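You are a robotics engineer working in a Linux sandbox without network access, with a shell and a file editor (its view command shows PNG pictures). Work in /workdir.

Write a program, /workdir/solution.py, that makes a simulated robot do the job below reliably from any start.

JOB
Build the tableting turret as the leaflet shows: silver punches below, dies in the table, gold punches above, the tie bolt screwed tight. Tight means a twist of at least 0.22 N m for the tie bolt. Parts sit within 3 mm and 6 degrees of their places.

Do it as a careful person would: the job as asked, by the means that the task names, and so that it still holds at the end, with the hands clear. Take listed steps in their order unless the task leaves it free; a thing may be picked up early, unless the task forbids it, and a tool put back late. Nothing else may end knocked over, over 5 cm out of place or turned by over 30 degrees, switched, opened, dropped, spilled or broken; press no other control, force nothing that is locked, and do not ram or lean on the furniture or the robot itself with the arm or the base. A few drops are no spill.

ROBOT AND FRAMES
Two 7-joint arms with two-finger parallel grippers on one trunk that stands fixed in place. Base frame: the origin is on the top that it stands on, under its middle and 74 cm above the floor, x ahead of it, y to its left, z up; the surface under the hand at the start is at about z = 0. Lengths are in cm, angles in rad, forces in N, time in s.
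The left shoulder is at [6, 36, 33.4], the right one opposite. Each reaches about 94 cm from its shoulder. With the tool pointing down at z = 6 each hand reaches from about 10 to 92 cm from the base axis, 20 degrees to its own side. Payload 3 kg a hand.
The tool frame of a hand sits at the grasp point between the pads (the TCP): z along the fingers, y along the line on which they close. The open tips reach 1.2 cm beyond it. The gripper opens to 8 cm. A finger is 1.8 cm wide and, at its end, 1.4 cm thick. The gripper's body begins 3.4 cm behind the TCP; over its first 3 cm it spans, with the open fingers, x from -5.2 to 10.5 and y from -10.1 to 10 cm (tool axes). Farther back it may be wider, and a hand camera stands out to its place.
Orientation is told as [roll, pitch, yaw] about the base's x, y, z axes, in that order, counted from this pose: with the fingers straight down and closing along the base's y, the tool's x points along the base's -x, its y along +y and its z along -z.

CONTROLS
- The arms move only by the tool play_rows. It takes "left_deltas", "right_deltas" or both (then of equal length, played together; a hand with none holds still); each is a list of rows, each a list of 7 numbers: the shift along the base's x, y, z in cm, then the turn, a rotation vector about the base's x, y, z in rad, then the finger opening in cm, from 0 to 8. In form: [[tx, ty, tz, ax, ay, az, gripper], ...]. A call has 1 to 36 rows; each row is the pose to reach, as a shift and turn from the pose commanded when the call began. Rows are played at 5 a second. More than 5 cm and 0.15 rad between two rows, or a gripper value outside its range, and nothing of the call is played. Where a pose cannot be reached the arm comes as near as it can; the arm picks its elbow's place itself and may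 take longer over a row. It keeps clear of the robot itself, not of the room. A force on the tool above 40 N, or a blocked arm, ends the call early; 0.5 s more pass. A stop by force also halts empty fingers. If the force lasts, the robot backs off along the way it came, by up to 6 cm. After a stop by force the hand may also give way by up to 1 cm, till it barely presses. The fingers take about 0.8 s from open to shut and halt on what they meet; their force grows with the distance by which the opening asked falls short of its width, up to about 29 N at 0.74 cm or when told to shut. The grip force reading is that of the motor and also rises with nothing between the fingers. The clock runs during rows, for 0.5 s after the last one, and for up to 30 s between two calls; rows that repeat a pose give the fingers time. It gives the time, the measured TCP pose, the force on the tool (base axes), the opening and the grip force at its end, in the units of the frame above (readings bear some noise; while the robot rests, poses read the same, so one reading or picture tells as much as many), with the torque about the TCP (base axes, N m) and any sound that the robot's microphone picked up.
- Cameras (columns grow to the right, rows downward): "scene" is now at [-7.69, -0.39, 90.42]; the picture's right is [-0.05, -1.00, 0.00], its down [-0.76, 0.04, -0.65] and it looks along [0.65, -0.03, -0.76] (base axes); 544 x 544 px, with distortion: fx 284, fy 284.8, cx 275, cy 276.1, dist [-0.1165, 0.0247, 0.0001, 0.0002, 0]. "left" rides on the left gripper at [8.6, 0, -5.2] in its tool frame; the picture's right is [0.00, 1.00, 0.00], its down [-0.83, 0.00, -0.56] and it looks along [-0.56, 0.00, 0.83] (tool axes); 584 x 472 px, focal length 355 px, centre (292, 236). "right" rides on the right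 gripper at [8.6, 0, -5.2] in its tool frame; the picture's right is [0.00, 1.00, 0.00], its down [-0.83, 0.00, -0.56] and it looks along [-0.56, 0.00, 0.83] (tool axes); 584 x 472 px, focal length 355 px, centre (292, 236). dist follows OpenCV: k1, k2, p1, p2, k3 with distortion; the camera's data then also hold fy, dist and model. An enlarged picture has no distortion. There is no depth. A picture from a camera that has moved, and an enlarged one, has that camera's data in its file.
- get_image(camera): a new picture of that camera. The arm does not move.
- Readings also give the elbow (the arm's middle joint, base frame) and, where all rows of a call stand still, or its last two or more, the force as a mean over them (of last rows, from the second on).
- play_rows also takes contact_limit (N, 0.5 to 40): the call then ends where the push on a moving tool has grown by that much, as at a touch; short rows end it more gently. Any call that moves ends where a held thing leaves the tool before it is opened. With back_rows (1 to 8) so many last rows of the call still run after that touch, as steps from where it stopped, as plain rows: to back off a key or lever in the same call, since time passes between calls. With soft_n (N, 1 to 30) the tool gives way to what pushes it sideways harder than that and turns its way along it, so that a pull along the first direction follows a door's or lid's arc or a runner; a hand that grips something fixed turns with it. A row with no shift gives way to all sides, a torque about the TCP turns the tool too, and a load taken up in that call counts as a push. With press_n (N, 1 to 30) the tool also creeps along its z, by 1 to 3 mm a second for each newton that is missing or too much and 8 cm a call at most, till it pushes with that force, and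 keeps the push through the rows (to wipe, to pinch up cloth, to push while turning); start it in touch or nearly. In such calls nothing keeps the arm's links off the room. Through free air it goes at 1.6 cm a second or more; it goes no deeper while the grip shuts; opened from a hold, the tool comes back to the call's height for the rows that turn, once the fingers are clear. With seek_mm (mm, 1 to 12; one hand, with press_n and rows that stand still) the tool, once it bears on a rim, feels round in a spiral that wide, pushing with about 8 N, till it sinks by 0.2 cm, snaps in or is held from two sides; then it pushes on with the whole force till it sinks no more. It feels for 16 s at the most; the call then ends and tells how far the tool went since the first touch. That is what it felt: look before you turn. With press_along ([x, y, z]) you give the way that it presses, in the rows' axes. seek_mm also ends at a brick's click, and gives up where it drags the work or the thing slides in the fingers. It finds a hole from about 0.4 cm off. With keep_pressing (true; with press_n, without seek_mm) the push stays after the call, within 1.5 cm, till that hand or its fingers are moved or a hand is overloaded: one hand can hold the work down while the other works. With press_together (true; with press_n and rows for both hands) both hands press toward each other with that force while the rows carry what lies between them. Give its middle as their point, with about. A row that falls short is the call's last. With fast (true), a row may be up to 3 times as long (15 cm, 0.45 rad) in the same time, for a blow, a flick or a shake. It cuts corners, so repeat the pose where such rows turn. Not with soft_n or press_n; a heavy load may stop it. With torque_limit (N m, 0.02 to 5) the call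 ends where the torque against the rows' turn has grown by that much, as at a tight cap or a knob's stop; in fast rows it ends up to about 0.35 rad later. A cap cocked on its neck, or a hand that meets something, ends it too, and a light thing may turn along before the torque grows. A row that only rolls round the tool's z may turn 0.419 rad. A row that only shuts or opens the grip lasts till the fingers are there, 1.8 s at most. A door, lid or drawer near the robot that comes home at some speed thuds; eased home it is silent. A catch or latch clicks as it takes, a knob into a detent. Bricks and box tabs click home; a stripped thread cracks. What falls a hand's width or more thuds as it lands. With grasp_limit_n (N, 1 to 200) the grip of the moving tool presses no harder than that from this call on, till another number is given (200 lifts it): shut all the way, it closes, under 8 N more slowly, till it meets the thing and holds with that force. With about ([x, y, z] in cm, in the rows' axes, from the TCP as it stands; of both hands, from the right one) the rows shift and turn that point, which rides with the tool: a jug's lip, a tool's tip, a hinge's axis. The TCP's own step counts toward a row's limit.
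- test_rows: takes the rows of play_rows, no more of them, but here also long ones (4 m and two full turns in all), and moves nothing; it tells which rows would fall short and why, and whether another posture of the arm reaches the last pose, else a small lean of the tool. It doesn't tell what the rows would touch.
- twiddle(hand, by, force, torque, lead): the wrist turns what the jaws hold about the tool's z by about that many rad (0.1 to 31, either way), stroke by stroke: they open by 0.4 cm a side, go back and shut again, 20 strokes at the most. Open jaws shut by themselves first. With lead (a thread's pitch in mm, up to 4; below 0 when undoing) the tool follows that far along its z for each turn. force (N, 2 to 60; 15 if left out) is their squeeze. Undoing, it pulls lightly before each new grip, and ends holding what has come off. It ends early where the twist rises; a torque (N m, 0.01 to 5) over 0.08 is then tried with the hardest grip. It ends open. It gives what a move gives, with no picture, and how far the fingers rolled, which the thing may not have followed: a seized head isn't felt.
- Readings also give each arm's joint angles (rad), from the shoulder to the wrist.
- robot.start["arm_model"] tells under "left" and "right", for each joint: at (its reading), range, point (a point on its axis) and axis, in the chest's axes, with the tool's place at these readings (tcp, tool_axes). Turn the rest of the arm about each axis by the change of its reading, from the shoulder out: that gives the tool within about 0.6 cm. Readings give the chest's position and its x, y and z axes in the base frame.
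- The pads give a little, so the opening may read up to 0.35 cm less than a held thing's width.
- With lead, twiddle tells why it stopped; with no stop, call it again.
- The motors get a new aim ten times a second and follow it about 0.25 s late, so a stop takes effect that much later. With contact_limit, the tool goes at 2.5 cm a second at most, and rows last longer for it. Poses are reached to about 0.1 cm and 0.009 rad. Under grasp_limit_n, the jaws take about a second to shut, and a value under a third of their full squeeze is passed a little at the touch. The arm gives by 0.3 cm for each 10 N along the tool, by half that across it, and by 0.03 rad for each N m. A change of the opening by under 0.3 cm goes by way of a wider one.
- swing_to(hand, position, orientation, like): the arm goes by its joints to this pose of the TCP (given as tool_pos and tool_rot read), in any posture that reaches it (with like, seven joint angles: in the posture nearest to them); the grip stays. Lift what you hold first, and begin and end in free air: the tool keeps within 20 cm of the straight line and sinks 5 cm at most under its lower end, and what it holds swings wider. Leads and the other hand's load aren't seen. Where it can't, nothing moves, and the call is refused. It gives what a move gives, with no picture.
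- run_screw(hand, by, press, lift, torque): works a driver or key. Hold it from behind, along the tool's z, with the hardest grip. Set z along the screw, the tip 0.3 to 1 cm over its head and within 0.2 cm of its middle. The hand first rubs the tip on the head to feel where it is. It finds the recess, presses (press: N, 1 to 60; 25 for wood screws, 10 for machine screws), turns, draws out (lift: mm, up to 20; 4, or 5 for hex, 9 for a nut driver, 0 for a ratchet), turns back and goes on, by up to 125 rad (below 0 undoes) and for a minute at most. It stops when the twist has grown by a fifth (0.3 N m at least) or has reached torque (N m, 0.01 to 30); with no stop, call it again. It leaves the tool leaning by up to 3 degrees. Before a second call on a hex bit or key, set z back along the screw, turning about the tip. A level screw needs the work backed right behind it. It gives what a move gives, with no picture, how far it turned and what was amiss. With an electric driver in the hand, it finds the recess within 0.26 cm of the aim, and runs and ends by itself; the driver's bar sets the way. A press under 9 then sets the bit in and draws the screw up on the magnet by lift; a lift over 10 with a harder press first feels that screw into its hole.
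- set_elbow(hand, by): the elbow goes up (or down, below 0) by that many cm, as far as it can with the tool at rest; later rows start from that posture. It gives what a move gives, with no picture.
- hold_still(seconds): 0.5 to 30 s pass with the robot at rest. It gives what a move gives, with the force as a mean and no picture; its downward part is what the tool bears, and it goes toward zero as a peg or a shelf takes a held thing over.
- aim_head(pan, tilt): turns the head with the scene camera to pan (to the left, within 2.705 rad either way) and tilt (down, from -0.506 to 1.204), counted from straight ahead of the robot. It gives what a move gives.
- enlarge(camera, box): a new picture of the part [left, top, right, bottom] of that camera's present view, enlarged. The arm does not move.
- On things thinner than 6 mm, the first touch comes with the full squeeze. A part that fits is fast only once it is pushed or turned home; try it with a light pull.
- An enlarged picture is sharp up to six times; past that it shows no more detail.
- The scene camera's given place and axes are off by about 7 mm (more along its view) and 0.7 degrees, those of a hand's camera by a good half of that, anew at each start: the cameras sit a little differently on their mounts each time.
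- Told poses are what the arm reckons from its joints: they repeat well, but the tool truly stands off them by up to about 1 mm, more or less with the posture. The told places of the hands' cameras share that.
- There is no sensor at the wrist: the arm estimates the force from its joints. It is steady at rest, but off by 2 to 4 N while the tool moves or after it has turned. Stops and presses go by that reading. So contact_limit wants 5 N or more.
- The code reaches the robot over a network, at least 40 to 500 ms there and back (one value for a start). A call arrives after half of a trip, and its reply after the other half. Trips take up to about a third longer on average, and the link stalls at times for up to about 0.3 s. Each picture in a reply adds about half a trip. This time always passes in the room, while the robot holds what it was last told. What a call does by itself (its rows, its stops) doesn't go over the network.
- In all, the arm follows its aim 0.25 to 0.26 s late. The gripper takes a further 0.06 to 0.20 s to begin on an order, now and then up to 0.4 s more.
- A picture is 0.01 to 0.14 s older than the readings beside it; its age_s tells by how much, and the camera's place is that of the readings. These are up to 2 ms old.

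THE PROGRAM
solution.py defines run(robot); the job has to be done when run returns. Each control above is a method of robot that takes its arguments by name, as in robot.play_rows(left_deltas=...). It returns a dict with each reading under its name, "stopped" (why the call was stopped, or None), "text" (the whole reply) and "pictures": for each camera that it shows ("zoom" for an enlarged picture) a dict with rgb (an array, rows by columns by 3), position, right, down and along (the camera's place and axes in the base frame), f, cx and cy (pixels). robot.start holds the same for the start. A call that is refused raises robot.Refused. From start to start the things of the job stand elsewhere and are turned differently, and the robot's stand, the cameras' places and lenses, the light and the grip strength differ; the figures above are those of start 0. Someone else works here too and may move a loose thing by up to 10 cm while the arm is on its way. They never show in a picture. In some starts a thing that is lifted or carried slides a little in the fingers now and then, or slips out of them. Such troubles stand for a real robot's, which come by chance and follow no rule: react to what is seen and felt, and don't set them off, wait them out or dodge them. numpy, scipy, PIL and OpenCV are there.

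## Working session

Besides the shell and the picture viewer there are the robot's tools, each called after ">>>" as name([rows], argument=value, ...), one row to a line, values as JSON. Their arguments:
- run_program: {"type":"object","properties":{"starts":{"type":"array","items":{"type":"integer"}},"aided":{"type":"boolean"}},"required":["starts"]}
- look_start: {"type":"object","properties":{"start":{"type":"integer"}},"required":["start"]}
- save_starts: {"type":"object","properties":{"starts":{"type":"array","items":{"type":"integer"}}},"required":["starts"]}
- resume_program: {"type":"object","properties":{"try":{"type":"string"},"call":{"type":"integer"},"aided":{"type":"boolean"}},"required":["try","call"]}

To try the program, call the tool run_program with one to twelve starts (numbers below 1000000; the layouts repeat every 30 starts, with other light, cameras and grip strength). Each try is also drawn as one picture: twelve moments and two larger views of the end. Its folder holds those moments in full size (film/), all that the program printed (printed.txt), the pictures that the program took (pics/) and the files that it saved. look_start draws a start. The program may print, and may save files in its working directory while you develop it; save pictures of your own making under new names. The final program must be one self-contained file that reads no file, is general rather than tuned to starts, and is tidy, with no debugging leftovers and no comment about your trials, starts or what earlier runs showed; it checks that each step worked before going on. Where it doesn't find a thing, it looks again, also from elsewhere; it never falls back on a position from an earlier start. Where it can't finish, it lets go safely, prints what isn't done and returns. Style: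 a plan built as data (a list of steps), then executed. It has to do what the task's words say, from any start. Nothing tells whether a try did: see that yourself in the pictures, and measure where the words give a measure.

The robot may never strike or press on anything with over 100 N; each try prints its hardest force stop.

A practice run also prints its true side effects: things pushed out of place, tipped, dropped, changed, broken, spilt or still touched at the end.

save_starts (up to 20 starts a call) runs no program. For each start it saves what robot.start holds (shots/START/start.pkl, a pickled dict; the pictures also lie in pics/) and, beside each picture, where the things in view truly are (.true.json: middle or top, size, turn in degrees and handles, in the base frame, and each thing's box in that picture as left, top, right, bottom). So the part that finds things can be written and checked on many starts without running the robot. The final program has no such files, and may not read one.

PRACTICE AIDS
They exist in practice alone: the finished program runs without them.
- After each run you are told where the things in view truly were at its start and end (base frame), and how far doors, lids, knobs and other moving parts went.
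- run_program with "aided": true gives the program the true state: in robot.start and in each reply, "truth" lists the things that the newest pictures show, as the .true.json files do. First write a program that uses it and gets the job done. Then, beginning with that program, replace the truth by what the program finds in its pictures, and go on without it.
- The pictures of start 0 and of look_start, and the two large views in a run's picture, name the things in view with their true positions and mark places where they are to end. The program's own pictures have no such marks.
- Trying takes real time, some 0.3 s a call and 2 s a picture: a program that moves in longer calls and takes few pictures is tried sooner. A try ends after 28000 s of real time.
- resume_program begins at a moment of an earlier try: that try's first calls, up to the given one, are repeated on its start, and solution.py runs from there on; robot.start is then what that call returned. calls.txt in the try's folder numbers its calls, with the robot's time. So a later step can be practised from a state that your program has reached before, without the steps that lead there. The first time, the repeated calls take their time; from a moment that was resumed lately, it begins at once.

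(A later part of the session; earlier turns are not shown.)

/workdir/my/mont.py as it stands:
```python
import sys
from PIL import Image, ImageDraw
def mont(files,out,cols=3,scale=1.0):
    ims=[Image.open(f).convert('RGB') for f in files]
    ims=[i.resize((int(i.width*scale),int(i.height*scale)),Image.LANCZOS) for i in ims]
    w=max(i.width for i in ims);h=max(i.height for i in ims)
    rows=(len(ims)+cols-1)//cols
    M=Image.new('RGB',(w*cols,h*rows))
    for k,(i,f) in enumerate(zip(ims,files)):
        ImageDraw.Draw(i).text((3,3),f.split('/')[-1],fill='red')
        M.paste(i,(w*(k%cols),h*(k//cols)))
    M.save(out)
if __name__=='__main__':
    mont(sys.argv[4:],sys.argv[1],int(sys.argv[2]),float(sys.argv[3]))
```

View /workdir/start0/pics/000_scene.png

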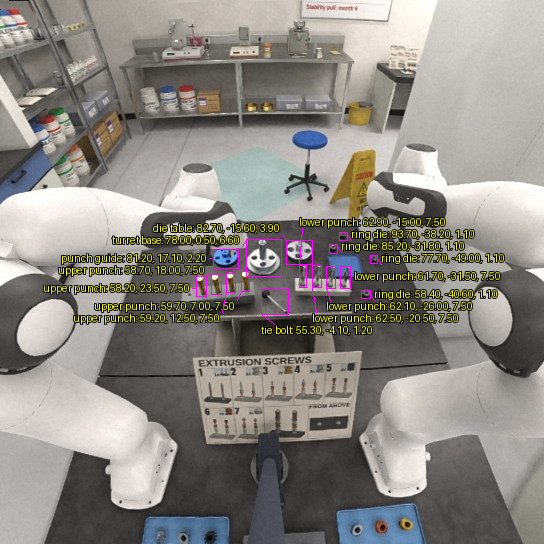

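```bash
cd /workdir; cat my/survey.txt | cut -c1-220 | tail -120 | grep -v "punch \[" ; ls runs/008_start3/pics runs/008_start19/pics; python my/mont.py my/m.png 4 0.7 runs/008_start3/pics/*left.png runs/008_start3/pics/*right.png
```

```text
     die table [([79.8, -19.2, 3.9], 83.0, 0)] {(11.6, 11.6, 7.7)}
     punch guide [([78.8, 15.8, 2.2], 167.0, 0)] {(10.8, 10.8, 4.4)}
     ring die [([51.5, -37.6, 1.1], 69.0, 0), ([61.8, -50.0, 1.1], -151.0, 0), ([78.0, -47.7, 1.1], -57.0, 0), ([52.1, -28.1, 1.1], 3.0, 0)] {(3.0, 3.0, 2.2)}
     tie bolt [([60.4, -5.2, 1.2], -49.0, 83)] {(3.6, 3.6, 13.7)}
     turret base [([78.3, -3.2, 6.6], 94.0, 0)] {(15.0, 15.0, 13.1)}
16 L [58.22, 10.03, 26.59] R [54.14, -35.49, 31.96] [-0.012, 0.812] [-7.42 -0.1  90.8 ] 16
     die table [([88.3, -17.6, 3.9], 18.0, 0)] {(11.6, 11.6, 7.7)}
     punch guide [([73.8, 22.0, 2.2], -14.0, 0)] {(10.8, 10.8, 4.4)}
     ring die [([61.2, -42.4, 1.1], -11.0, 0), ([57.4, -5.2, 1.1], 97.0, 0), ([89.2, -43.0, 1.1], 48.0, 0), ([92.9, -37.3, 1.1], -111.0, 0)] {(3.0, 3.0, 2.2)}
     tie bolt [([49.5, 25.5, 1.2], -177.0, 83)] {(3.6, 3.6, 13.7)}
     turret base [([75.8, 1.9, 6.6], -147.0, 0)] {(15.0, 15.0, 13.1)}
17 L [59.3, 32.35, 33.65] R [52.6, -23.27, 30.44] [0.035, 1.143] [-9.66  0.22 88.3 ] 16
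     die table [([19.0, 9.5, 3.9], 169.0, 0)] {(11.6, 11.6, 7.7)}
     punch guide [([26.6, -26.9, 2.2], -24.0, 0)] {(10.8, 10.8, 4.4)}
     ring die [([53.3, 28.3, 1.1], 109.0, 0), ([45.1, 5.0, 1.1], 85.0, 0), ([37.8, 34.1, 1.1], 161.0, 0), ([31.3, 39.9, 1.1], -51.0, 0)] {(3.0, 3.0, 2.2)}
     tie bolt [([30.2, -8.2, 1.2], -70.0, 83)] {(3.6, 3.6, 13.7)}
     turret base [([16.2, -8.9, 6.6], 77.0, 0)] {(15.0, 15.0, 13.1)}
18 L [59.8, 16.29, 29.75] R [54.57, -39.63, 25.77] [0.058, 0.82] [-7.49  0.48 90.73] 16
     die table [([76.3, -18.8, 3.9], 102.0, 0)] {(11.6, 11.6, 7.7)}
     punch guide [([85.0, 23.0, 2.2], 103.0, 0)] {(10.8, 10.8, 4.4)}
     ring die [([91.5, -29.1, 1.1], -41.0, 0), ([52.9, -32.0, 1.1], 59.0, 0), ([88.9, -7.9, 1.1], 73.0, 0), ([70.2, -34.3, 1.5], 60.0, 0)] {(3.0, 3.0, 2.2)}
     tie bolt [([52.1, 33.1, 1.2], -161.0, 83)] {(3.6, 3.6, 13.7)}
     turret base [([76.2, 0.1, 6.6], 76.0, 0)] {(15.0, 15.0, 13.1)}
19 L [44.99, 26.38, 33.06] R [67.0, -14.51, 29.29] [-0.016, 1.1] [-9.32 -0.1  88.59] 16
     die table [([18.6, 20.1, 3.9], 2.0, 0)] {(11.6, 11.6, 7.7)}
     punch guide [([17.6, -16.1, 2.2], 43.0, 0)] {(10.8, 10.8, 4.4)}
     ring die [([38.3, 36.7, 1.1], 8.0, 0), ([26.4, 33.3, 1.5], 78.0, 0), ([4.4, 19.9, 1.1], -13.0, 0), ([46.6, 37.4, 1.1], 19.0, 0)] {(3.0, 3.0, 2.2)}
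     tie bolt [([46.6, -25.4, 1.2], 12.0, 83)] {(3.6, 3.6, 13.7)}
     turret base [([25.9, 4.8, 6.6], -91.0, 0)] {(15.0, 15.0, 13.1)}
20 L [52.96, 17.05, 32.82] R [47.84, -24.82, 33.41] [-0.051, 0.812] [-7.44 -0.43 90.8 ] 16
     die table [([73.9, -17.6, 3.9], 93.0, 0)] {(11.6, 11.6, 7.7)}
     punch guide [([75.2, 18.9, 2.2], 167.0, 0)] {(10.8, 10.8, 4.4)}
     ring die [([87.0, -21.3, 1.1], -95.0, 0), ([74.8, 3.8, 1.1], -159.0, 0), ([65.7, -50.4, 1.1], 119.0, 0), ([71.2, -37.7, 1.5], 179.0, 0)] {(3.0, 3.0, 2.2)}
     tie bolt [([56.1, 33.7, 1.2], -60.0, 83)] {(3.6, 3.6, 13.7)}
     turret base [([86.5, -1.2, 6.6], 85.0, 0)] {(15.0, 15.0, 13.1)}
21 L [58.51, 22.9, 29.49] R [54.36, -23.95, 28.8] [0.051, 0.777] [-7.26  0.45 91.1 ] 16
     die table [([80.0, -19.9, 3.9], -97.0, 0)] {(11.6, 11.6, 7.7)}
     punch guide [([87.3, 17.5, 2.2], 71.0, 0)] {(10.8, 10.8, 4.4)}
     ring die [([93.7, -31.4, 1.1], 141.0, 0), ([53.4, -13.2, 1.1], 102.0, 0), ([59.7, -42.7, 1.1], -166.0, 0), ([51.7, -32.6, 1.1], -122.0, 0)] {(3.0, 3.0, 2.2)}
     tie bolt [([62.4, 33.7, 1.2], -159.0, 83)] {(3.6, 3.6, 13.7)}
     turret base [([76.8, -1.3, 6.6], -166.0, 0)] {(15.0, 15.0, 13.1)}
22 L [55.22, 9.1, 33.22] R [52.85, -36.98, 34.32] [-0.059, 0.864] [-7.74 -0.49 90.36] 16
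     die table [([76.8, -19.6, 3.9], 102.0, 0)] {(11.6, 11.6, 7.7)}
     punch guide [([72.8, 13.4, 2.2], 17.0, 0)] {(10.8, 10.8, 4.4)}
     ring die [([76.2, -30.7, 1.5], -48.0, 0), ([65.1, -48.2, 1.1], 11.0, 0), ([94.5, -43.0, 1.1], 120.0, 0), ([52.7, -40.1, 1.1], -7.0, 0)] {(3.0, 3.0, 2.2)}
     tie bolt [([77.1, 26.6, 1.2], -8.0, 83)] {(3.6, 3.6, 13.7)}
     turret base [([82.7, -2.8, 6.6], 86.0, 0)] {(15.0, 15.0, 13.1)}
23 L [59.15, 20.87, 29.57] R [58.98, -37.23, 29.16] [-0.176, 0.904] [-8.1  -1.41 90.03] 16
     die table [([72.1, -19.0, 3.9], 95.0, 0)] {(11.6, 11.6, 7.7)}
     punch guide [([86.9, 14.2, 2.2], -57.0, 0)] {(10.8, 10.8, 4.4)}
     ring die [([63.1, -34.4, 1.1], 95.0, 0), ([78.3, -39.2, 1.5], -5.0, 0), ([86.3, -43.9, 1.1], 87.0, 0), ([93.2, -24.4, 1.1], 175.0, 0)] {(3.0, 3.0, 2.2)}
     tie bolt [([73.0, 23.6, 1.2], -8.0, 83)] {(3.6, 3.6, 13.7)}
     turret base [([74.5, -3.0, 6.6], 90.0, 0)] {(15.0, 15.0, 13.1)}
24 L [48.69, 38.03, 33.23] R [62.26, -12.3, 29.38] [0.176, 1.124] [-9.61  1.14 88.43] 16
     die table [([22.1, 20.3, 3.9], 4.0, 0)] {(11.6, 11.6, 7.7)}
     punch guide [([23.8, -17.7, 2.2], 168.0, 0)] {(10.8, 10.8, 4.4)}
     ring die [([35.4, 46.3, 1.1], 170.0, 0), ([39.2, 35.8, 1.1], -52.0, 0), ([7.0, 7.5, 1.1], 104.0, 0)] {(3.0, 3.0, 2.2)}
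     tie bolt [([46.6, -26.8, 1.2], 79.0, 83)] {(3.6, 3.6, 13.7)}
     turret base [([24.7, 2.8, 6.6], -95.0, 0)] {(15.0, 15.0, 13.1)}
     turret leaflet [([60.9, 3.0, 13.3], -90.0, 0)] {(42.0, 19.3, 26.5)}
25 L [59.65, 15.03, 26.57] R [61.54, -32.99, 35.91] [-0.248, 0.953] [-8.51 -1.88 89.65] 16
     die table [([75.0, -19.5, 3.9], 102.0, 0)] {(11.6, 11.6, 7.7)}
     punch guide [([73.2, 12.5, 2.2], 101.0, 0)] {(10.8, 10.8, 4.4)}
     ring die [([87.8, -28.3, 1.1], 28.0, 0), ([93.9, -32.8, 1.1], -155.0, 0), ([46.8, -28.2, 1.1], -175.0, 0), ([65.5, -46.3, 1.1], 25.0, 0)] {(3.0, 3.0, 2.2)}
     tie bolt [([73.6, 27.0, 1.2], 88.0, 83)] {(3.6, 3.6, 13.7)}
     turret base [([74.5, -3.0, 6.6], 90.0, 0)] {(15.0, 15.0, 13.1)}
26 L [44.91, 33.46, 31.31] R [61.69, -3.85, 30.76] [0.185, 1.107] [-9.48  1.22 88.54] 16
     die table [([22.9, 18.5, 3.9], -79.0, 0)] {(11.6, 11.6, 7.7)}
     punch guide [([13.7, -17.1, 2.2], -41.0, 0)] {(10.8, 10.8, 4.4)}
     ring die [([36.2, 47.3, 1.1], -66.0, 0), ([22.0, 29.9, 1.5], -66.0, 0), ([11.5, 11.2, 1.1], -32.0, 0), ([2.6, 16.9, 1.1], -6.0, 0)] {(3.0, 3.0, 2.2)}
     tie bolt [([47.4, 0.9, 1.2], -8.0, 83)] {(3.6, 3.6, 13.7)}
     turret base [([26.2, 1.8, 6.6], -87.0, 0)] {(15.0, 15.0, 13.1)}
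27 L [64.5, 20.01, 30.9] R [54.47, -40.25, 33.97] [-0.059, 0.859] [-7.71 -0.49 90.4 ] 16
     die table [([93.0, -12.5, 3.9], -99.0, 0)] {(11.6, 11.6, 7.7)}
     punch guide [([88.3, 14.4, 2.2], -65.0, 0)] {(10.8, 10.8, 4.4)}
     ring die [([53.6, -6.9, 1.1], 71.0, 0), ([52.5, -14.6, 1.1], -172.0, 0), ([50.5, -35.0, 1.1], 85.0, 0), ([75.5, -38.6, 1.5], -63.0, 0)] {(3.0, 3.0, 2.2)}
     tie bolt [([55.7, 8.5, 1.2], -171.0, 83)] {(3.6, 3.6, 13.7)}
     turret base [([74.5, -3.0, 6.6], 90.0, 0)] {(15.0, 15.0, 13.1)}
28 L [56.52, 14.69, 35.42] R [49.65, -26.92, 28.61] [-0.005, 0.827] [-7.520e+00 -4.000e-02  9.066e+01] 16
     die table [([82.7, -19.1, 3.9], -91.0, 0)] {(11.6, 11.6, 7.7)}
     punch guide [([80.0, 20.4, 2.2], -144.0, 0)] {(10.8, 10.8, 4.4)}
     ring die [([71.8, -10.0, 1.1], 62.0, 0), ([51.6, -29.1, 1.1], 64.0, 0), ([85.7, -34.2, 1.1], -164.0, 0), ([56.4, -7.8, 1.1], -175.0, 0)] {(3.0, 3.0, 2.2)}
     tie bolt [([60.2, 22.0, 6.8], 79.0, 6)] {(3.6, 3.6, 13.7)}
     turret base [([78.6, 2.4, 6.6], -93.0, 0)] {(15.0, 15.0, 13.1)}
29 L [59.8, 16.65, 35.0] R [47.22, -33.3, 36.29] [-0.01, 0.876] [-7.800e+00 -9.000e-02  9.026e+01] 16
     die table [([72.3, -18.7, 3.9], -173.0, 0)] {(11.6, 11.6, 7.7)}
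     punch guide [([82.9, 18.1, 2.2], -142.0, 0)] {(10.8, 10.8, 4.4)}
     ring die [([87.7, -18.1, 1.1], 134.0, 0), ([58.2, -42.9, 1.1], 17.0, 0), ([76.6, -48.8, 1.1], 99.0, 0), ([70.0, -48.6, 1.1], -55.0, 0)] {(3.0, 3.0, 2.2)}
     tie bolt [([58.6, -7.4, 1.2], -106.0, 83)] {(3.6, 3.6, 13.7)}
     turret base [([80.8, -1.3, 6.6], -103.0, 0)] {(15.0, 15.0, 13.1)}
runs/008_start19/pics:
000_left.json
000_left.png
000_right.json
000_right.png
000_scene.json
000_scene.png
003_scene.json
003_scene.png
005_left.json
005_left.png
008_left.json
008_left.png
010_left.json
010_left.png
013_left.json
013_left.png
015_left.json
015_left.png
019_left.json
019_left.png
022_left.json
022_left.png
026_right.json
026_right.png
028_right.json
028_right.png
031_right.json
031_right.png
033_right.json
033_right.png
036_right.json
036_right.png
040_right.json
040_right.png
043_right.json
043_right.png

runs/008_start3/pics:
000_left.json
000_left.png
000_right.json
000_right.png
000_scene.json
000_scene.png
003_scene.json
003_scene.png
005_left.json
005_left.png
008_left.json
008_left.png
010_left.json
010_left.png
013_left.json
013_left.png
015_left.json
015_left.png
017_left.json
017_left.png
021_right.json
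021_right.png
024_right.json
024_right.png
026_right.json
026_right.png
029_right.json
029_right.png
031_right.json
031_right.png
033_right.json
033_right.png
```

View /workdir/my/m.png

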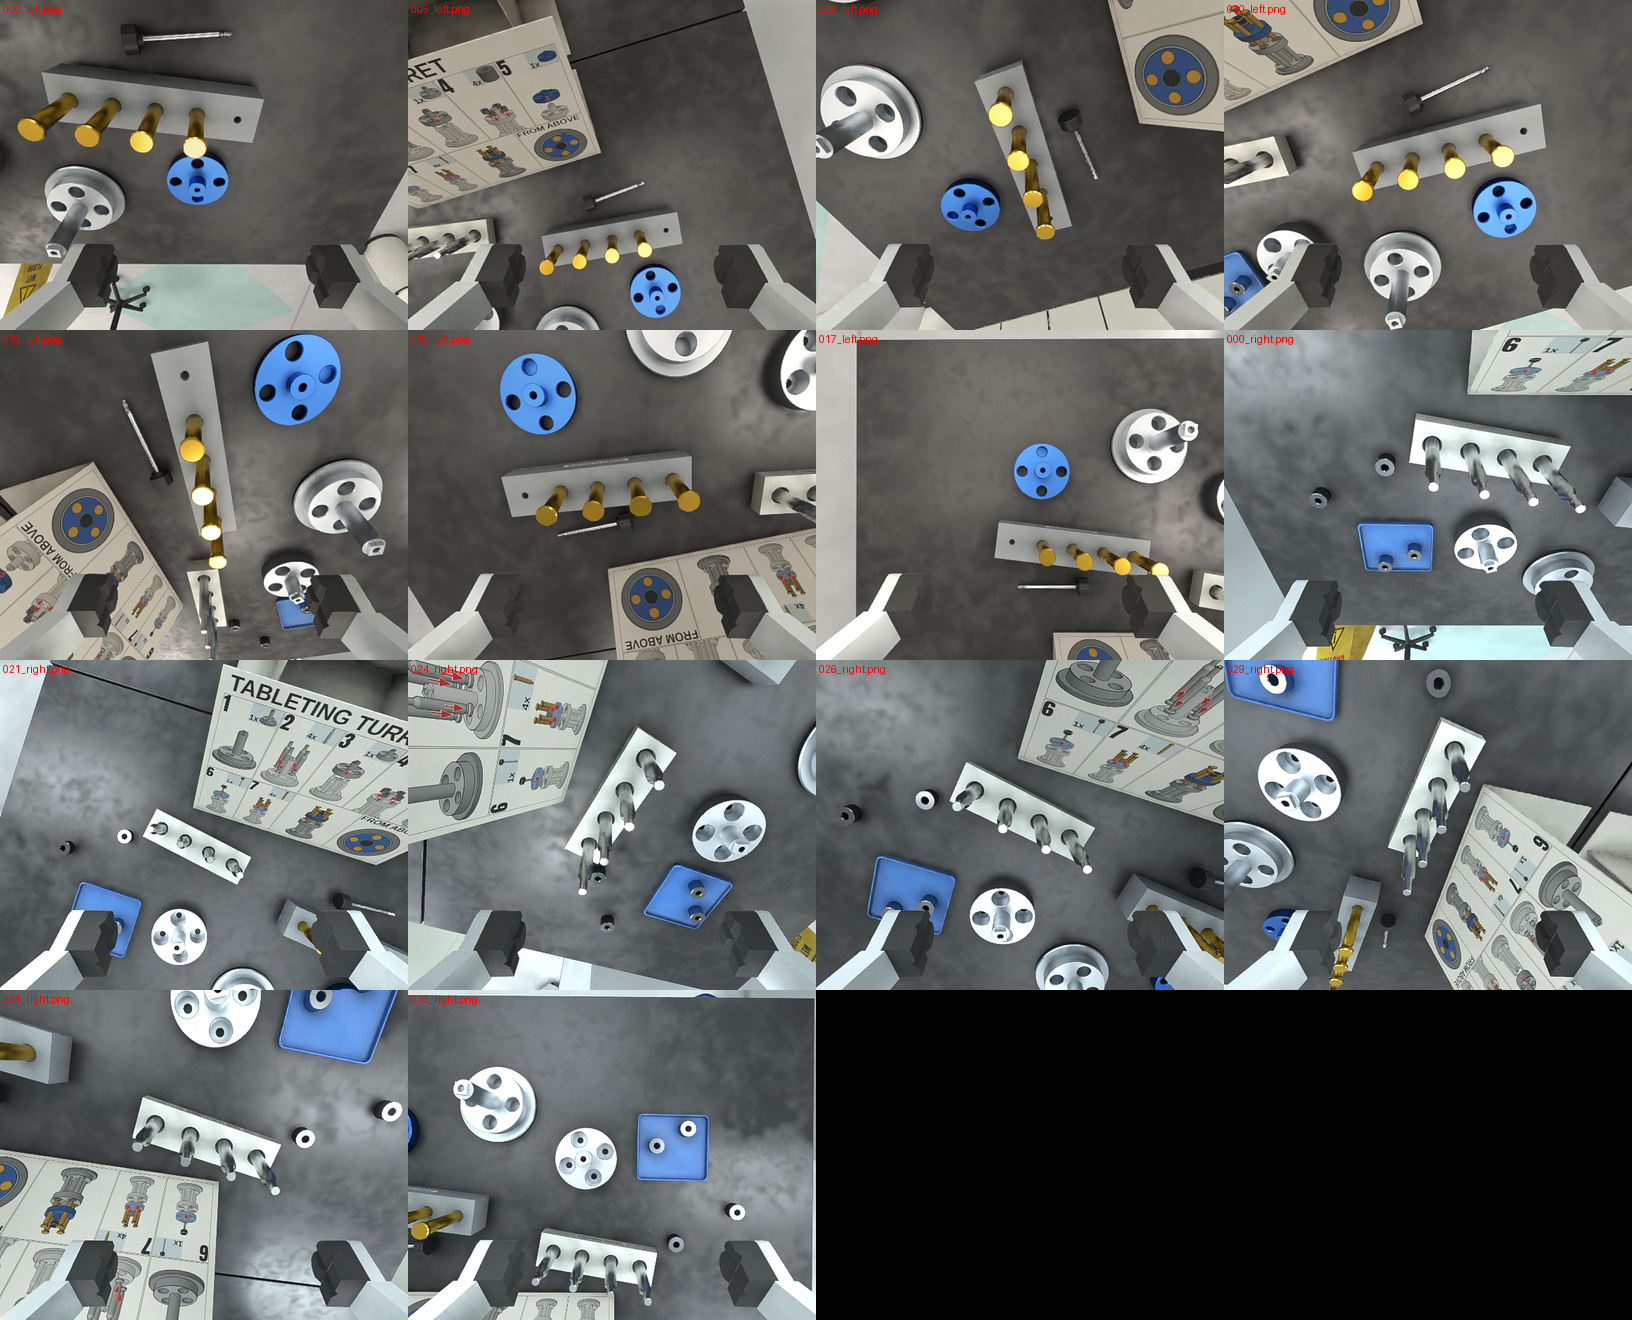

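```bash
cd /workdir; cut -c1-260 runs/006_start1/printed.txt | head -50; cut -c1-260 runs/005_start1/printed.txt | tail -22; cat shots/28/pics/000_scene.true.json | head -c 2500; python -c "
import pickle;s=pickle.load(open('shots/28/start.pkl','rb'));print(s['text']);print(s.keys())"
```

```text
2.5 right to [ 40 -35  38] err [-0.03  0.02  0.  ] [ 0.004 -0.003  0.   ] F [0.9, 0.5, -0.5] [0.05, 0.26, -0.01] w 7.99 0.0 None []
4.8 left to [30 20 30] err [-0.02  0.06  0.02] [ 0.003 -0.004  0.002] F [2.0, 0.0, 0.6] [0.1, 0.27, -0.03] w 7.99 0.0 None []
6.4 left grip 3.0 3.0 0.2 [29.99, 20.07, 30.02] [1.8, 0.6, 0.4] None []
8.3 left grip 0.0 0.0 20.9 [29.99, 20.07, 30.02] [1.7, 0.6, 0.0] None []
10.4 left grip 6 5.99 0.0 [29.99, 20.07, 30.01] [1.7, 0.7, 0.0] None []
13.8 right to [ 30 -20  28] err [ 3.24 -4.75  3.16] [-0.295  0.293 -0.433] F [2.7, -2.1, 1.3] [-0.21, 0.16, 0.05] w 7.99 0.0 None ["right hand out of reach, approached as far as the arm can: row 12 (row 12: the arm would meet the robot's body; short by 1.4 cm 
15.6 left to [25.5  3.  25. ] err [-0.06 -0.09 -0.01] [0.005 0.    0.   ] F [0.5, 0.0, 0.6] [0.17, 0.2, 0.15] w 5.99 0.0 None []
18.5 left to [25.5  3.  25. ] err [ 0.04  0.01 -0.01] [-0.001  0.001 -0.003] F [-0.5, -0.5, 0.0] [0.01, -0.25, 0.14] w 5.99 0.0 None []
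21.0 left to [25.5  3.  25. ] err [-0.01  0.01  0.02] [-0.002  0.002 -0.   ] F [-1.7, -0.3, -0.2] [-0.25, -0.26, 0.12] w 5.99 0.0 None []
25.3 left to [25.5  3.  15. ] err [-0.04 -0.02  0.1 ] [-0.002 -0.     0.004] F [0.8, 0.1, -0.2] [0.0, 0.07, 0.14] w 5.99 0.1 None []
26.9 left to [25.5  3.  10.8] err [ 0.05  0.05 -0.04] [-0.002  0.    -0.002] F [1.0, 0.1, -0.4] [0.08, 0.13, 0.14] w 5.99 0.0 None []
28.5 left grip 0 3.0 26.0 [25.56, 3.0, 10.76] [2.7, -3.0, -0.4] None []
31.6 left to [25.5  3.  12.8] err [0.02 0.   0.04] [-0.002  0.     0.   ] F [0.5, -0.2, -23.6] [0.03, 0.13, 0.12] w 3.0 26.4 None []
[{'name': 'turret base', 'centre': [25.5, 3.0, 8.6], 'size': [15.0, 15.0, 13.1], 'yaw': -90.0, 'tilt': 0, 'foot_top_z': [2.0, 15.2]}]
35.1 left to [25.5  3.  10.8] err [0.   0.02 0.05] [ 0.002  0.007 -0.   ] F [0.9, -0.2, -22.0] [0.04, -0.04, 0.03] w 3.0 25.7 None []
37.9 left grip 6 5.99 0.1 [25.4, 3.19, 11.05] [0.2, -0.6, 0.1] None []
39.4 left to [25.5  3.  20. ] err [ 0.03 -0.15 -0.28] [-0.001  0.     0.   ] F [1.1, 0.1, 0.2] [-0.05, 0.08, -0.08] w 5.99 0.0 None []
42.4 right to [ 40 -35  38] err [ 0.02 -0.04  0.02] [ 0.     0.    -0.002] F [0.7, 1.1, 1.1] [-0.18, 0.19, -0.08] w 7.99 0.0 None []
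44.9 left to [ 24.9 -18.3  20. ] err [ 0.02 -0.05 -0.08] [0.003 0.002 0.   ] F [0.5, -0.2, 0.1] [-0.03, 0.28, 0.04] w 5.99 0.0 None []
46.3 left to [ 24.9 -18.3   8. ] err [-0.05 -0.03  0.07] [0.002 0.001 0.003] F [-0.6, -0.4, 0.4] [-0.15, -0.08, 0.17] w 5.99 0.0 None []
47.8 left to [ 24.9 -18.3   3.6] err [0.02 0.04 0.  ] [-0.005 -0.005 -0.006] F [0.5, -0.4, -0.8] [-0.1, -0.11, 0.19] w 5.99 0.0 None []
49.9 left grip 0 3.0 26.0 [24.93, -18.25, 3.6] [0.7, -0.4, -0.8] None []
52.2 left to [ 24.9 -18.3  25. ] err [-0.03  0.05 -2.49] [ 0.006 -0.002  0.005] F [-1.0, -0.3, -5.4] [-0.07, -0.15, 0.02] w 3.0 25.6 None ['left hand out of reach, approached as far as the arm can: row 6 (row 6: the arm would meet the other arm; short by 2.4 c
56.7 left to [30  5 32] err [-0.04 -0.02  0.08] [-0.002 -0.005 -0.004] F [0.0, 1.8, -6.2] [-0.18, -0.28, 0.14] w 3.0 25.9 None []
59.8 right to [ 30 -20  28] err [ 3.23 -4.81  3.24] [-0.297  0.294 -0.435] F [1.5, -3.7, 1.7] [-0.2, 0.13, -0.1] w 7.99 0.0 None ["right hand out of reach, approached as far as the arm can: row 12 (row 12: the arm would meet the robot's body; short by 1.5 cm a
2.1 right to [ 45 -30  38] err [-0.08 -0.01  0.02] [ 0.004 -0.001  0.   ] F [2.0, 0.1, -0.8] [-0.11, 0.37, -0.15] w 7.99 0.0 None []
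4.1 left to [35 25 38] err [-0.06  0.06  0.05] [ 0.003 -0.004  0.   ] F [0.7, 0.4, 0.8] [0.03, 0.0, 0.14] w 7.99 0.0 None []
6.2 left to [28.81  3.   25.08] err [ 0.04 -0.07 -0.02] [ 0.004  0.005 -0.001] F [0.2, 1.5, 1.3] [-0.1, -0.02, 0.13] w 7.99 0.2 None []
11.4 left to [25.73 -0.3  25.08] err [-0.02  0.06 -0.  ] [-0.001  0.009  0.   ] F [-0.6, -1.4, 0.8] [0.02, 0.0, -0.02] w 7.99 0.0 None []
16.0 left to [29.5   3.99 24.94] err [-0.01 -0.05  0.01] [ 0.002  0.001 -0.001] F [-2.9, -1.6, 0.3] [-0.03, -0.31, 0.21] w 7.99 0.1 None []
19.3 left to [38.76  6.27 20.4 ] err [0.07 0.01 0.  ] [-0.006  0.001  0.007] F [-2.9, -0.6, -0.1] [-0.22, -0.4, 0.13] w 7.99 0.0 None []
23.9 left to [24.92 11.18 23.7 ] err [-0.06  0.07 -0.04] [0.    0.    0.004] F [-1.1, -1.8, -0.1] [0.11, -0.24, 0.13] w 7.99 0.0 None []
28.8 left to [40 40 36] err [0.01 0.   0.1 ] [-0.007  0.004 -0.002] F [0.4, -0.4, 1.0] [0.01, -0.04, -0.04] w 7.99 0.2 None []
31.2 left to [44.8  28.8  25.24] err [-0.01  0.01 -0.08] [ 0.    -0.005  0.   ] F [1.1, 0.5, 0.3] [0.03, 0.11, 0.1] w 7.99 0.1 None []
34.1 left to [38.08 28.8  25.06] err [ 0.06 -0.13  0.03] [0.002 0.    0.   ] F [0.3, -1.0, 0.0] [0.16, 0.06, -0.03] w 7.99 0.0 None []
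36.8 left to [45 45 36] err [-0.06  0.1   0.  ] [ 0.     0.002 -0.002] F [-0.5, -0.2, 0.6] [0.0, -0.3, -0.01] w 7.99 0.1 None []
39.5 right to [ 30 -10  36] err [0.01 0.05 0.02] [-0.004 -0.002 -0.002] F [3.8, -1.1, 0.7] [-0.07, 0.53, -0.06] w 7.99 0.0 None []
42.1 right to [16.1  17.85 21.41] err [ 0.71 -1.4   0.66] [ 0.014 -0.002 -0.03 ] F [3.1, -1.4, 1.9] [0.1, 0.44, -0.18] w 7.99 0.0 None ['right hand out of reach, approached as far as the arm can: row 9 (row 9: the arm would meet the other arm; short by 1.7 cm 
45.5 right to [19.78 16.49 20.89] err [ 0.06 -0.02  0.06] [ 0.001 -0.002  0.006] F [1.2, -1.9, 3.2] [0.0, 0.37, -0.38] w 7.99 0.0 None []
49.2 right to [ 30.01 -21.37  18.58] err [ 0.   -0.03 -0.02] [-0.001  0.003 -0.005] F [0.6, -1.1, 1.5] [-0.08, 0.34, -0.31] w 7.99 0.1 None []
52.5 right to [ 24.9  -15.68  19.43] err [ 0.01  0.03 -0.03] [-0.001  0.002  0.002] F [2.6, -0.1, 0.7] [-0.26, 0.22, -0.48] w 7.99 0.1 None []
56.4 right to [ 24.05 -18.3   19.61] err [0.01 0.04 0.05] [-0.002 -0.005  0.001] F [-0.2, 0.0, 0.6] [0.08, 0.28, -0.01] w 7.99 0.0 None []
59.5 right to [ 19.99 -10.65  17.07] err [-0.03 -0.09  0.03] [-0.001 -0.001  0.   ] F [0.6, -1.1, -1.0] [0.15, 0.03, -0.07] w 7.99 0.1 None []
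63.0 right to [ 34.31 -40.8   16.44] err [ 0.02 -0.01 -0.08] [0.004 0.004 0.001] F [0.0, 1.2, 1.6] [-0.35, 0.08, -0.03] w 7.99 0.1 None []
66.1 right to [ 38.58 -21.4   25.06] err [-0.1   0.11  0.03] [-0.002 -0.002 -0.   ] F [0.6, -0.1, -0.8] [-0.04, 0.23, -0.15] w 7.99 0.0 None []
{"time_s": 0.0, "things": [{"name": "turret base", "centre": [78.6, 2.4, 6.6], "size": [15.0, 15.0, 13.1], "yaw": -93.0, "tilt": 0, "foot_top_z": [0.0, 13.1], "box": [251, 241, 288, 281]}, {"name": "die table", "centre": [82.7, -19.1, 3.9], "size": [11.6, 11.6, 7.7], "yaw": -91.0, "tilt": 0, "foot_top_z": [0.0, 7.7], "box": [308, 243, 337, 270]}, {"name": "punch guide", "centre": [80.0, 20.4, 2.2], "size": [10.8, 10.8, 4.4], "yaw": -144.0, "tilt": 0, "foot_top_z": [0.0, 4.4], "box": [210, 252, 238, 274]}, {"name": "lower punch", "centre": [61.5, -32.4, 7.5], "size": [2.5, 2.5, 13.3], "yaw": 89.0, "tilt": 0, "foot_top_z": [0.8, 14.1], "box": [362, 272, 373, 298]}, {"name": "ring die", "centre": [71.8, -10.0, 1.1], "size": [3.0, 3.0, 2.2], "yaw": 62.0, "tilt": 0, "foot_top_z": [0.0, 2.2], "box": [298, 272, 306, 282]}, {"name": "upper punch", "centre": [64.5, 0.1, 7.5], "size": [2.5, 2.5, 13.3], "yaw": 110.0, "tilt": 0, "foot_top_z": [0.8, 14.1], "box": [271, 266, 279, 287]}, {"name": "lower punch", "centre": [61.6, -26.9, 7.5], "size": [2.5, 2.5, 13.3], "yaw": 89.0, "tilt": 0, "foot_top_z": [0.8, 14.1], "box": [347, 276, 357, 298]}, {"name": "ring die", "centre": [51.6, -29.1, 1.1], "size": [3.0, 3.0, 2.2], "yaw": 64.0, "tilt": 0, "foot_top_z": [0.0, 2.2], "box": [356, 315, 365, 326]}, {"name": "upper punch", "centre": [62.7, 5.3, 7.5], "size": [2.5, 2.5, 13.3], "yaw": 110.0, "tilt": 0, "foot_top_z": [0.8, 14.1], "box": [256, 270, 264, 292]}, {"name": "lower punch", "centre": [61.7, -21.4, 7.5],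 "size": [2.5, 2.5, 13.3], "yaw": 89.0, "tilt": 0, "foot_top_z": [0.8, 14.1], "box": [332, 272, 341, 298]}, {"name": "ring die", "centre": [85.7, -34.2, 1.1], "size": [3.0, 3.0, 2.2], "yaw": -164.0, "tilt": 0, "foot_top_z": [0.0, 2.2]}, {"name": "upper punch", "centre": [60.8, 10.5, 7.5], "size": [2.5, 2.5, 13.3], "yaw": 110.0, "tilt": 0, "foot_top_z": [0.8, 14.1], "box": [240, 274, 249, 296]}, {"name": "lower punch", "centre": [61.8, -15.9, 7.5], "size": [2.5, 2.5, 13.3], "yaw": 89.0, "tilt": 0, "foot_top_z": [0.8, 14.1], "box": [317, 272, 325, 298]}, {"name": "ring die", "centre": [56.4, -7.8, 1.1], "size": [3.0, 3.0, 2.2], "yaw": -175.0, "tilt": 0, "foot_top_z": [0.0, 2.2], "box": [294, 305, 302, 316]}, {"name": "upper punch", "centre": [58.9, 15.6, 7.5], "size": [2.5, 2.5, 13.3], "yaw": 110.0, "tilt": 0, "foot_top_z": [0.8, 14.1], "box": [223, 279, 234, 301]}, {"name": "tie bolt", "centre": [60.2, 22.0, 6.8], "size": [3.6, 3.6, 13.7], "yaw": 79.0, "tilt": 6, "foottime: 0.0
left_tool_pos: [56.52, 14.69, 35.42]
left_tool_rot: [0.0, 0.0, 0.002]
left_contact_force: [0.0, 0.0, 0.0]
left_moment: [0.0, 0.0, 0.0]
left_width: 8.0
left_grip_force: 0.0
left_joint angles: [0.316, -0.014, 0.082, 2.028, 0.002, 1.129, 0.4]
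left_elbow: [13.2, 32.89, 65.1]
right_tool_pos: [49.65, -26.92, 28.61]
right_tool_rot: [0.0, 0.0, 0.0]
right_contact_force: [0.0, 0.0, 0.0]
right_moment: [0.0, 0.0, 0.0]
right_width: 8.0
right_grip_force: 0.1
right_joint angles: [0.086, -0.25, 0.117, 2.47, 0.037, 0.92, 0.176]
right_elbow: [6.02, -35.0, 66.0]
chest position: [-0.0, -0.01, 33.41]
chest axes: [[1.0, 0.0, 0.0], [0.0, 1.0, 0.0], [0.0, 0.0, 1.0]]
head pan, tilt: [-0.005, 0.827]
dict_keys(['stopped', 'text', 'time', 'left_tool_pos', 'left_tool_rot', 'left_contact_force', 'left_moment', 'left_width', 'left_grip_force', 'left_joint angles', 'left_elbow', 'right_tool_pos', 'right_tool_rot', 'right_contact_force', 'right_moment', 'right_width', 'right_grip_force', 'right_joint angles', 'right_elbow', 'chest position', 'chest axes', 'head pan, tilt', 'pictures', 'arm_model'])
```

```bash
cd /workdir; python my/mont.py my/m.png 2 1.3 shots/28/pics/000_left.png shots/28/pics/000_scene.png; ls runs/004_start1/pics runs/005_start1/pics | grep png | tr '\n' ' '; grep -o '{"name": "tie bolt"[^}]*}' shots/28/pics/*.true.json
```

```text
000_left.png 000_right.png 000_scene.png 002_zoom.png 003_zoom.png 004_zoom.png 005_zoom.png 006_zoom.png 007_zoom.png 008_right.png 000_left.png 000_right.png 000_scene.png 005_left.png 006_zoom.png 007_zoom.png 008_zoom.png 011_left.png 012_zoom.png 013_zoom.png 014_zoom.png 016_left.png 017_zoom.png 019_zoom.png 020_zoom.png 022_left.png 023_zoom.png 024_zoom.png 025_zoom.png 028_left.png 029_zoom.png 030_zoom.png 031_zoom.png 035_zoom.png 037_left.png 038_zoom.png 044_right.png 045_zoom.png 047_right.png 048_zoom.png 051_zoom.png 053_zoom.png 056_zoom.png 058_zoom.png 061_zoom.png 062_zoom.png 063_zoom.png 065_right.png 066_zoom.png shots/28/pics/000_left.true.json:{"name": "tie bolt",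 "centre": [60.2, 22.0, 6.8], "size": [3.6, 3.6, 13.7], "yaw": 79.0, "tilt": 6, "foot_top_z": [-0.2, 13.9], "box": [356, 134, 404, 186]}
shots/28/pics/000_right.true.json:{"name": "tie bolt", "centre": [60.2, 22.0, 6.8], "size": [3.6, 3.6, 13.7], "yaw": 79.0, "tilt": 6, "foot_top_z": [-0.2, 13.9]}
shots/28/pics/000_scene.true.json:{"name": "tie bolt", "centre": [60.2, 22.0, 6.8], "size": [3.6, 3.6, 13.7], "yaw": 79.0, "tilt": 6, "foot_top_z": [-0.2, 13.9], "box": [205, 277, 216, 296]}
```

View /workdir/my/m.png

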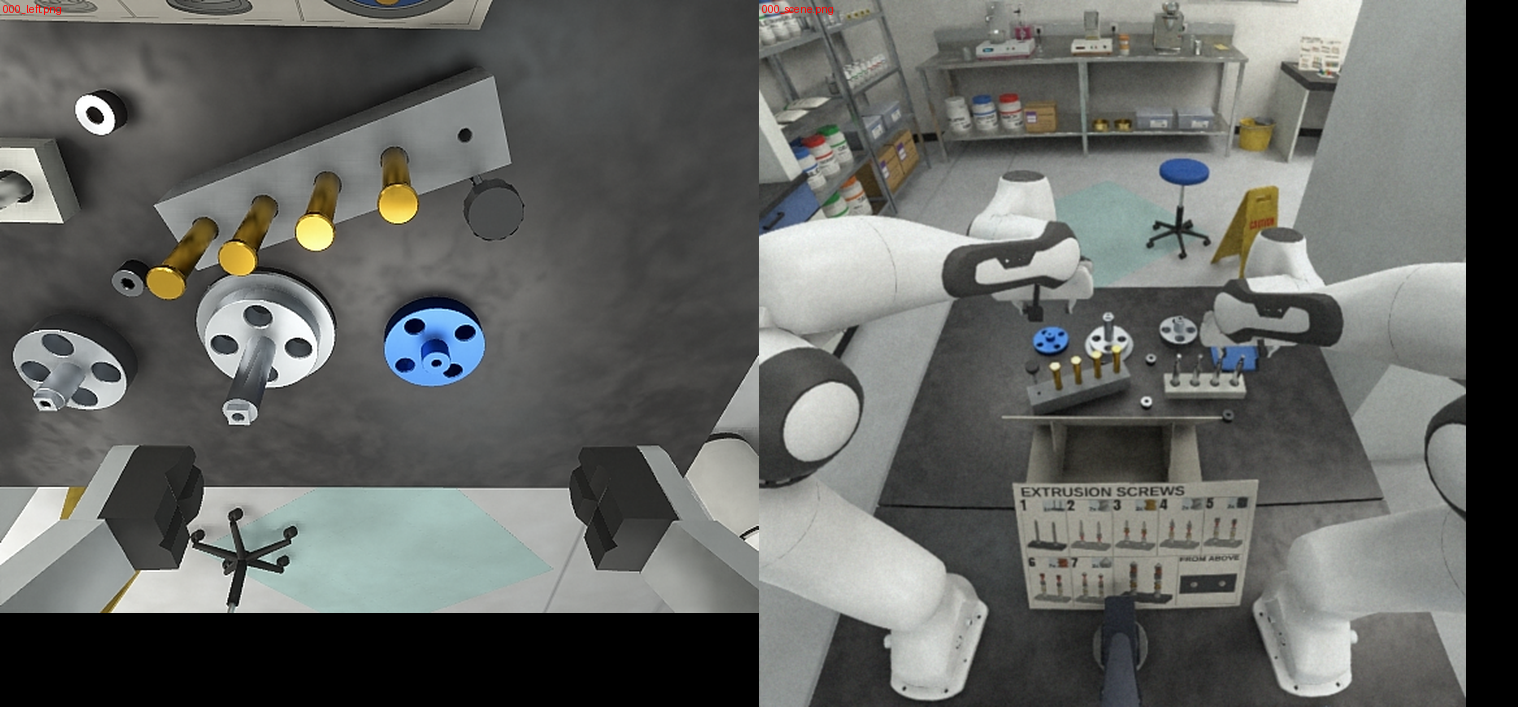

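```bash
cd /workdir; python my/mont.py my/m.png 4 0.75 runs/005_start1/pics/{019,020,035,038,045,048,051,053,056,058,061,062,063,066}_zoom.png runs/004_start1/pics/00{5,7}_zoom.png
```

```text
(no output)
```

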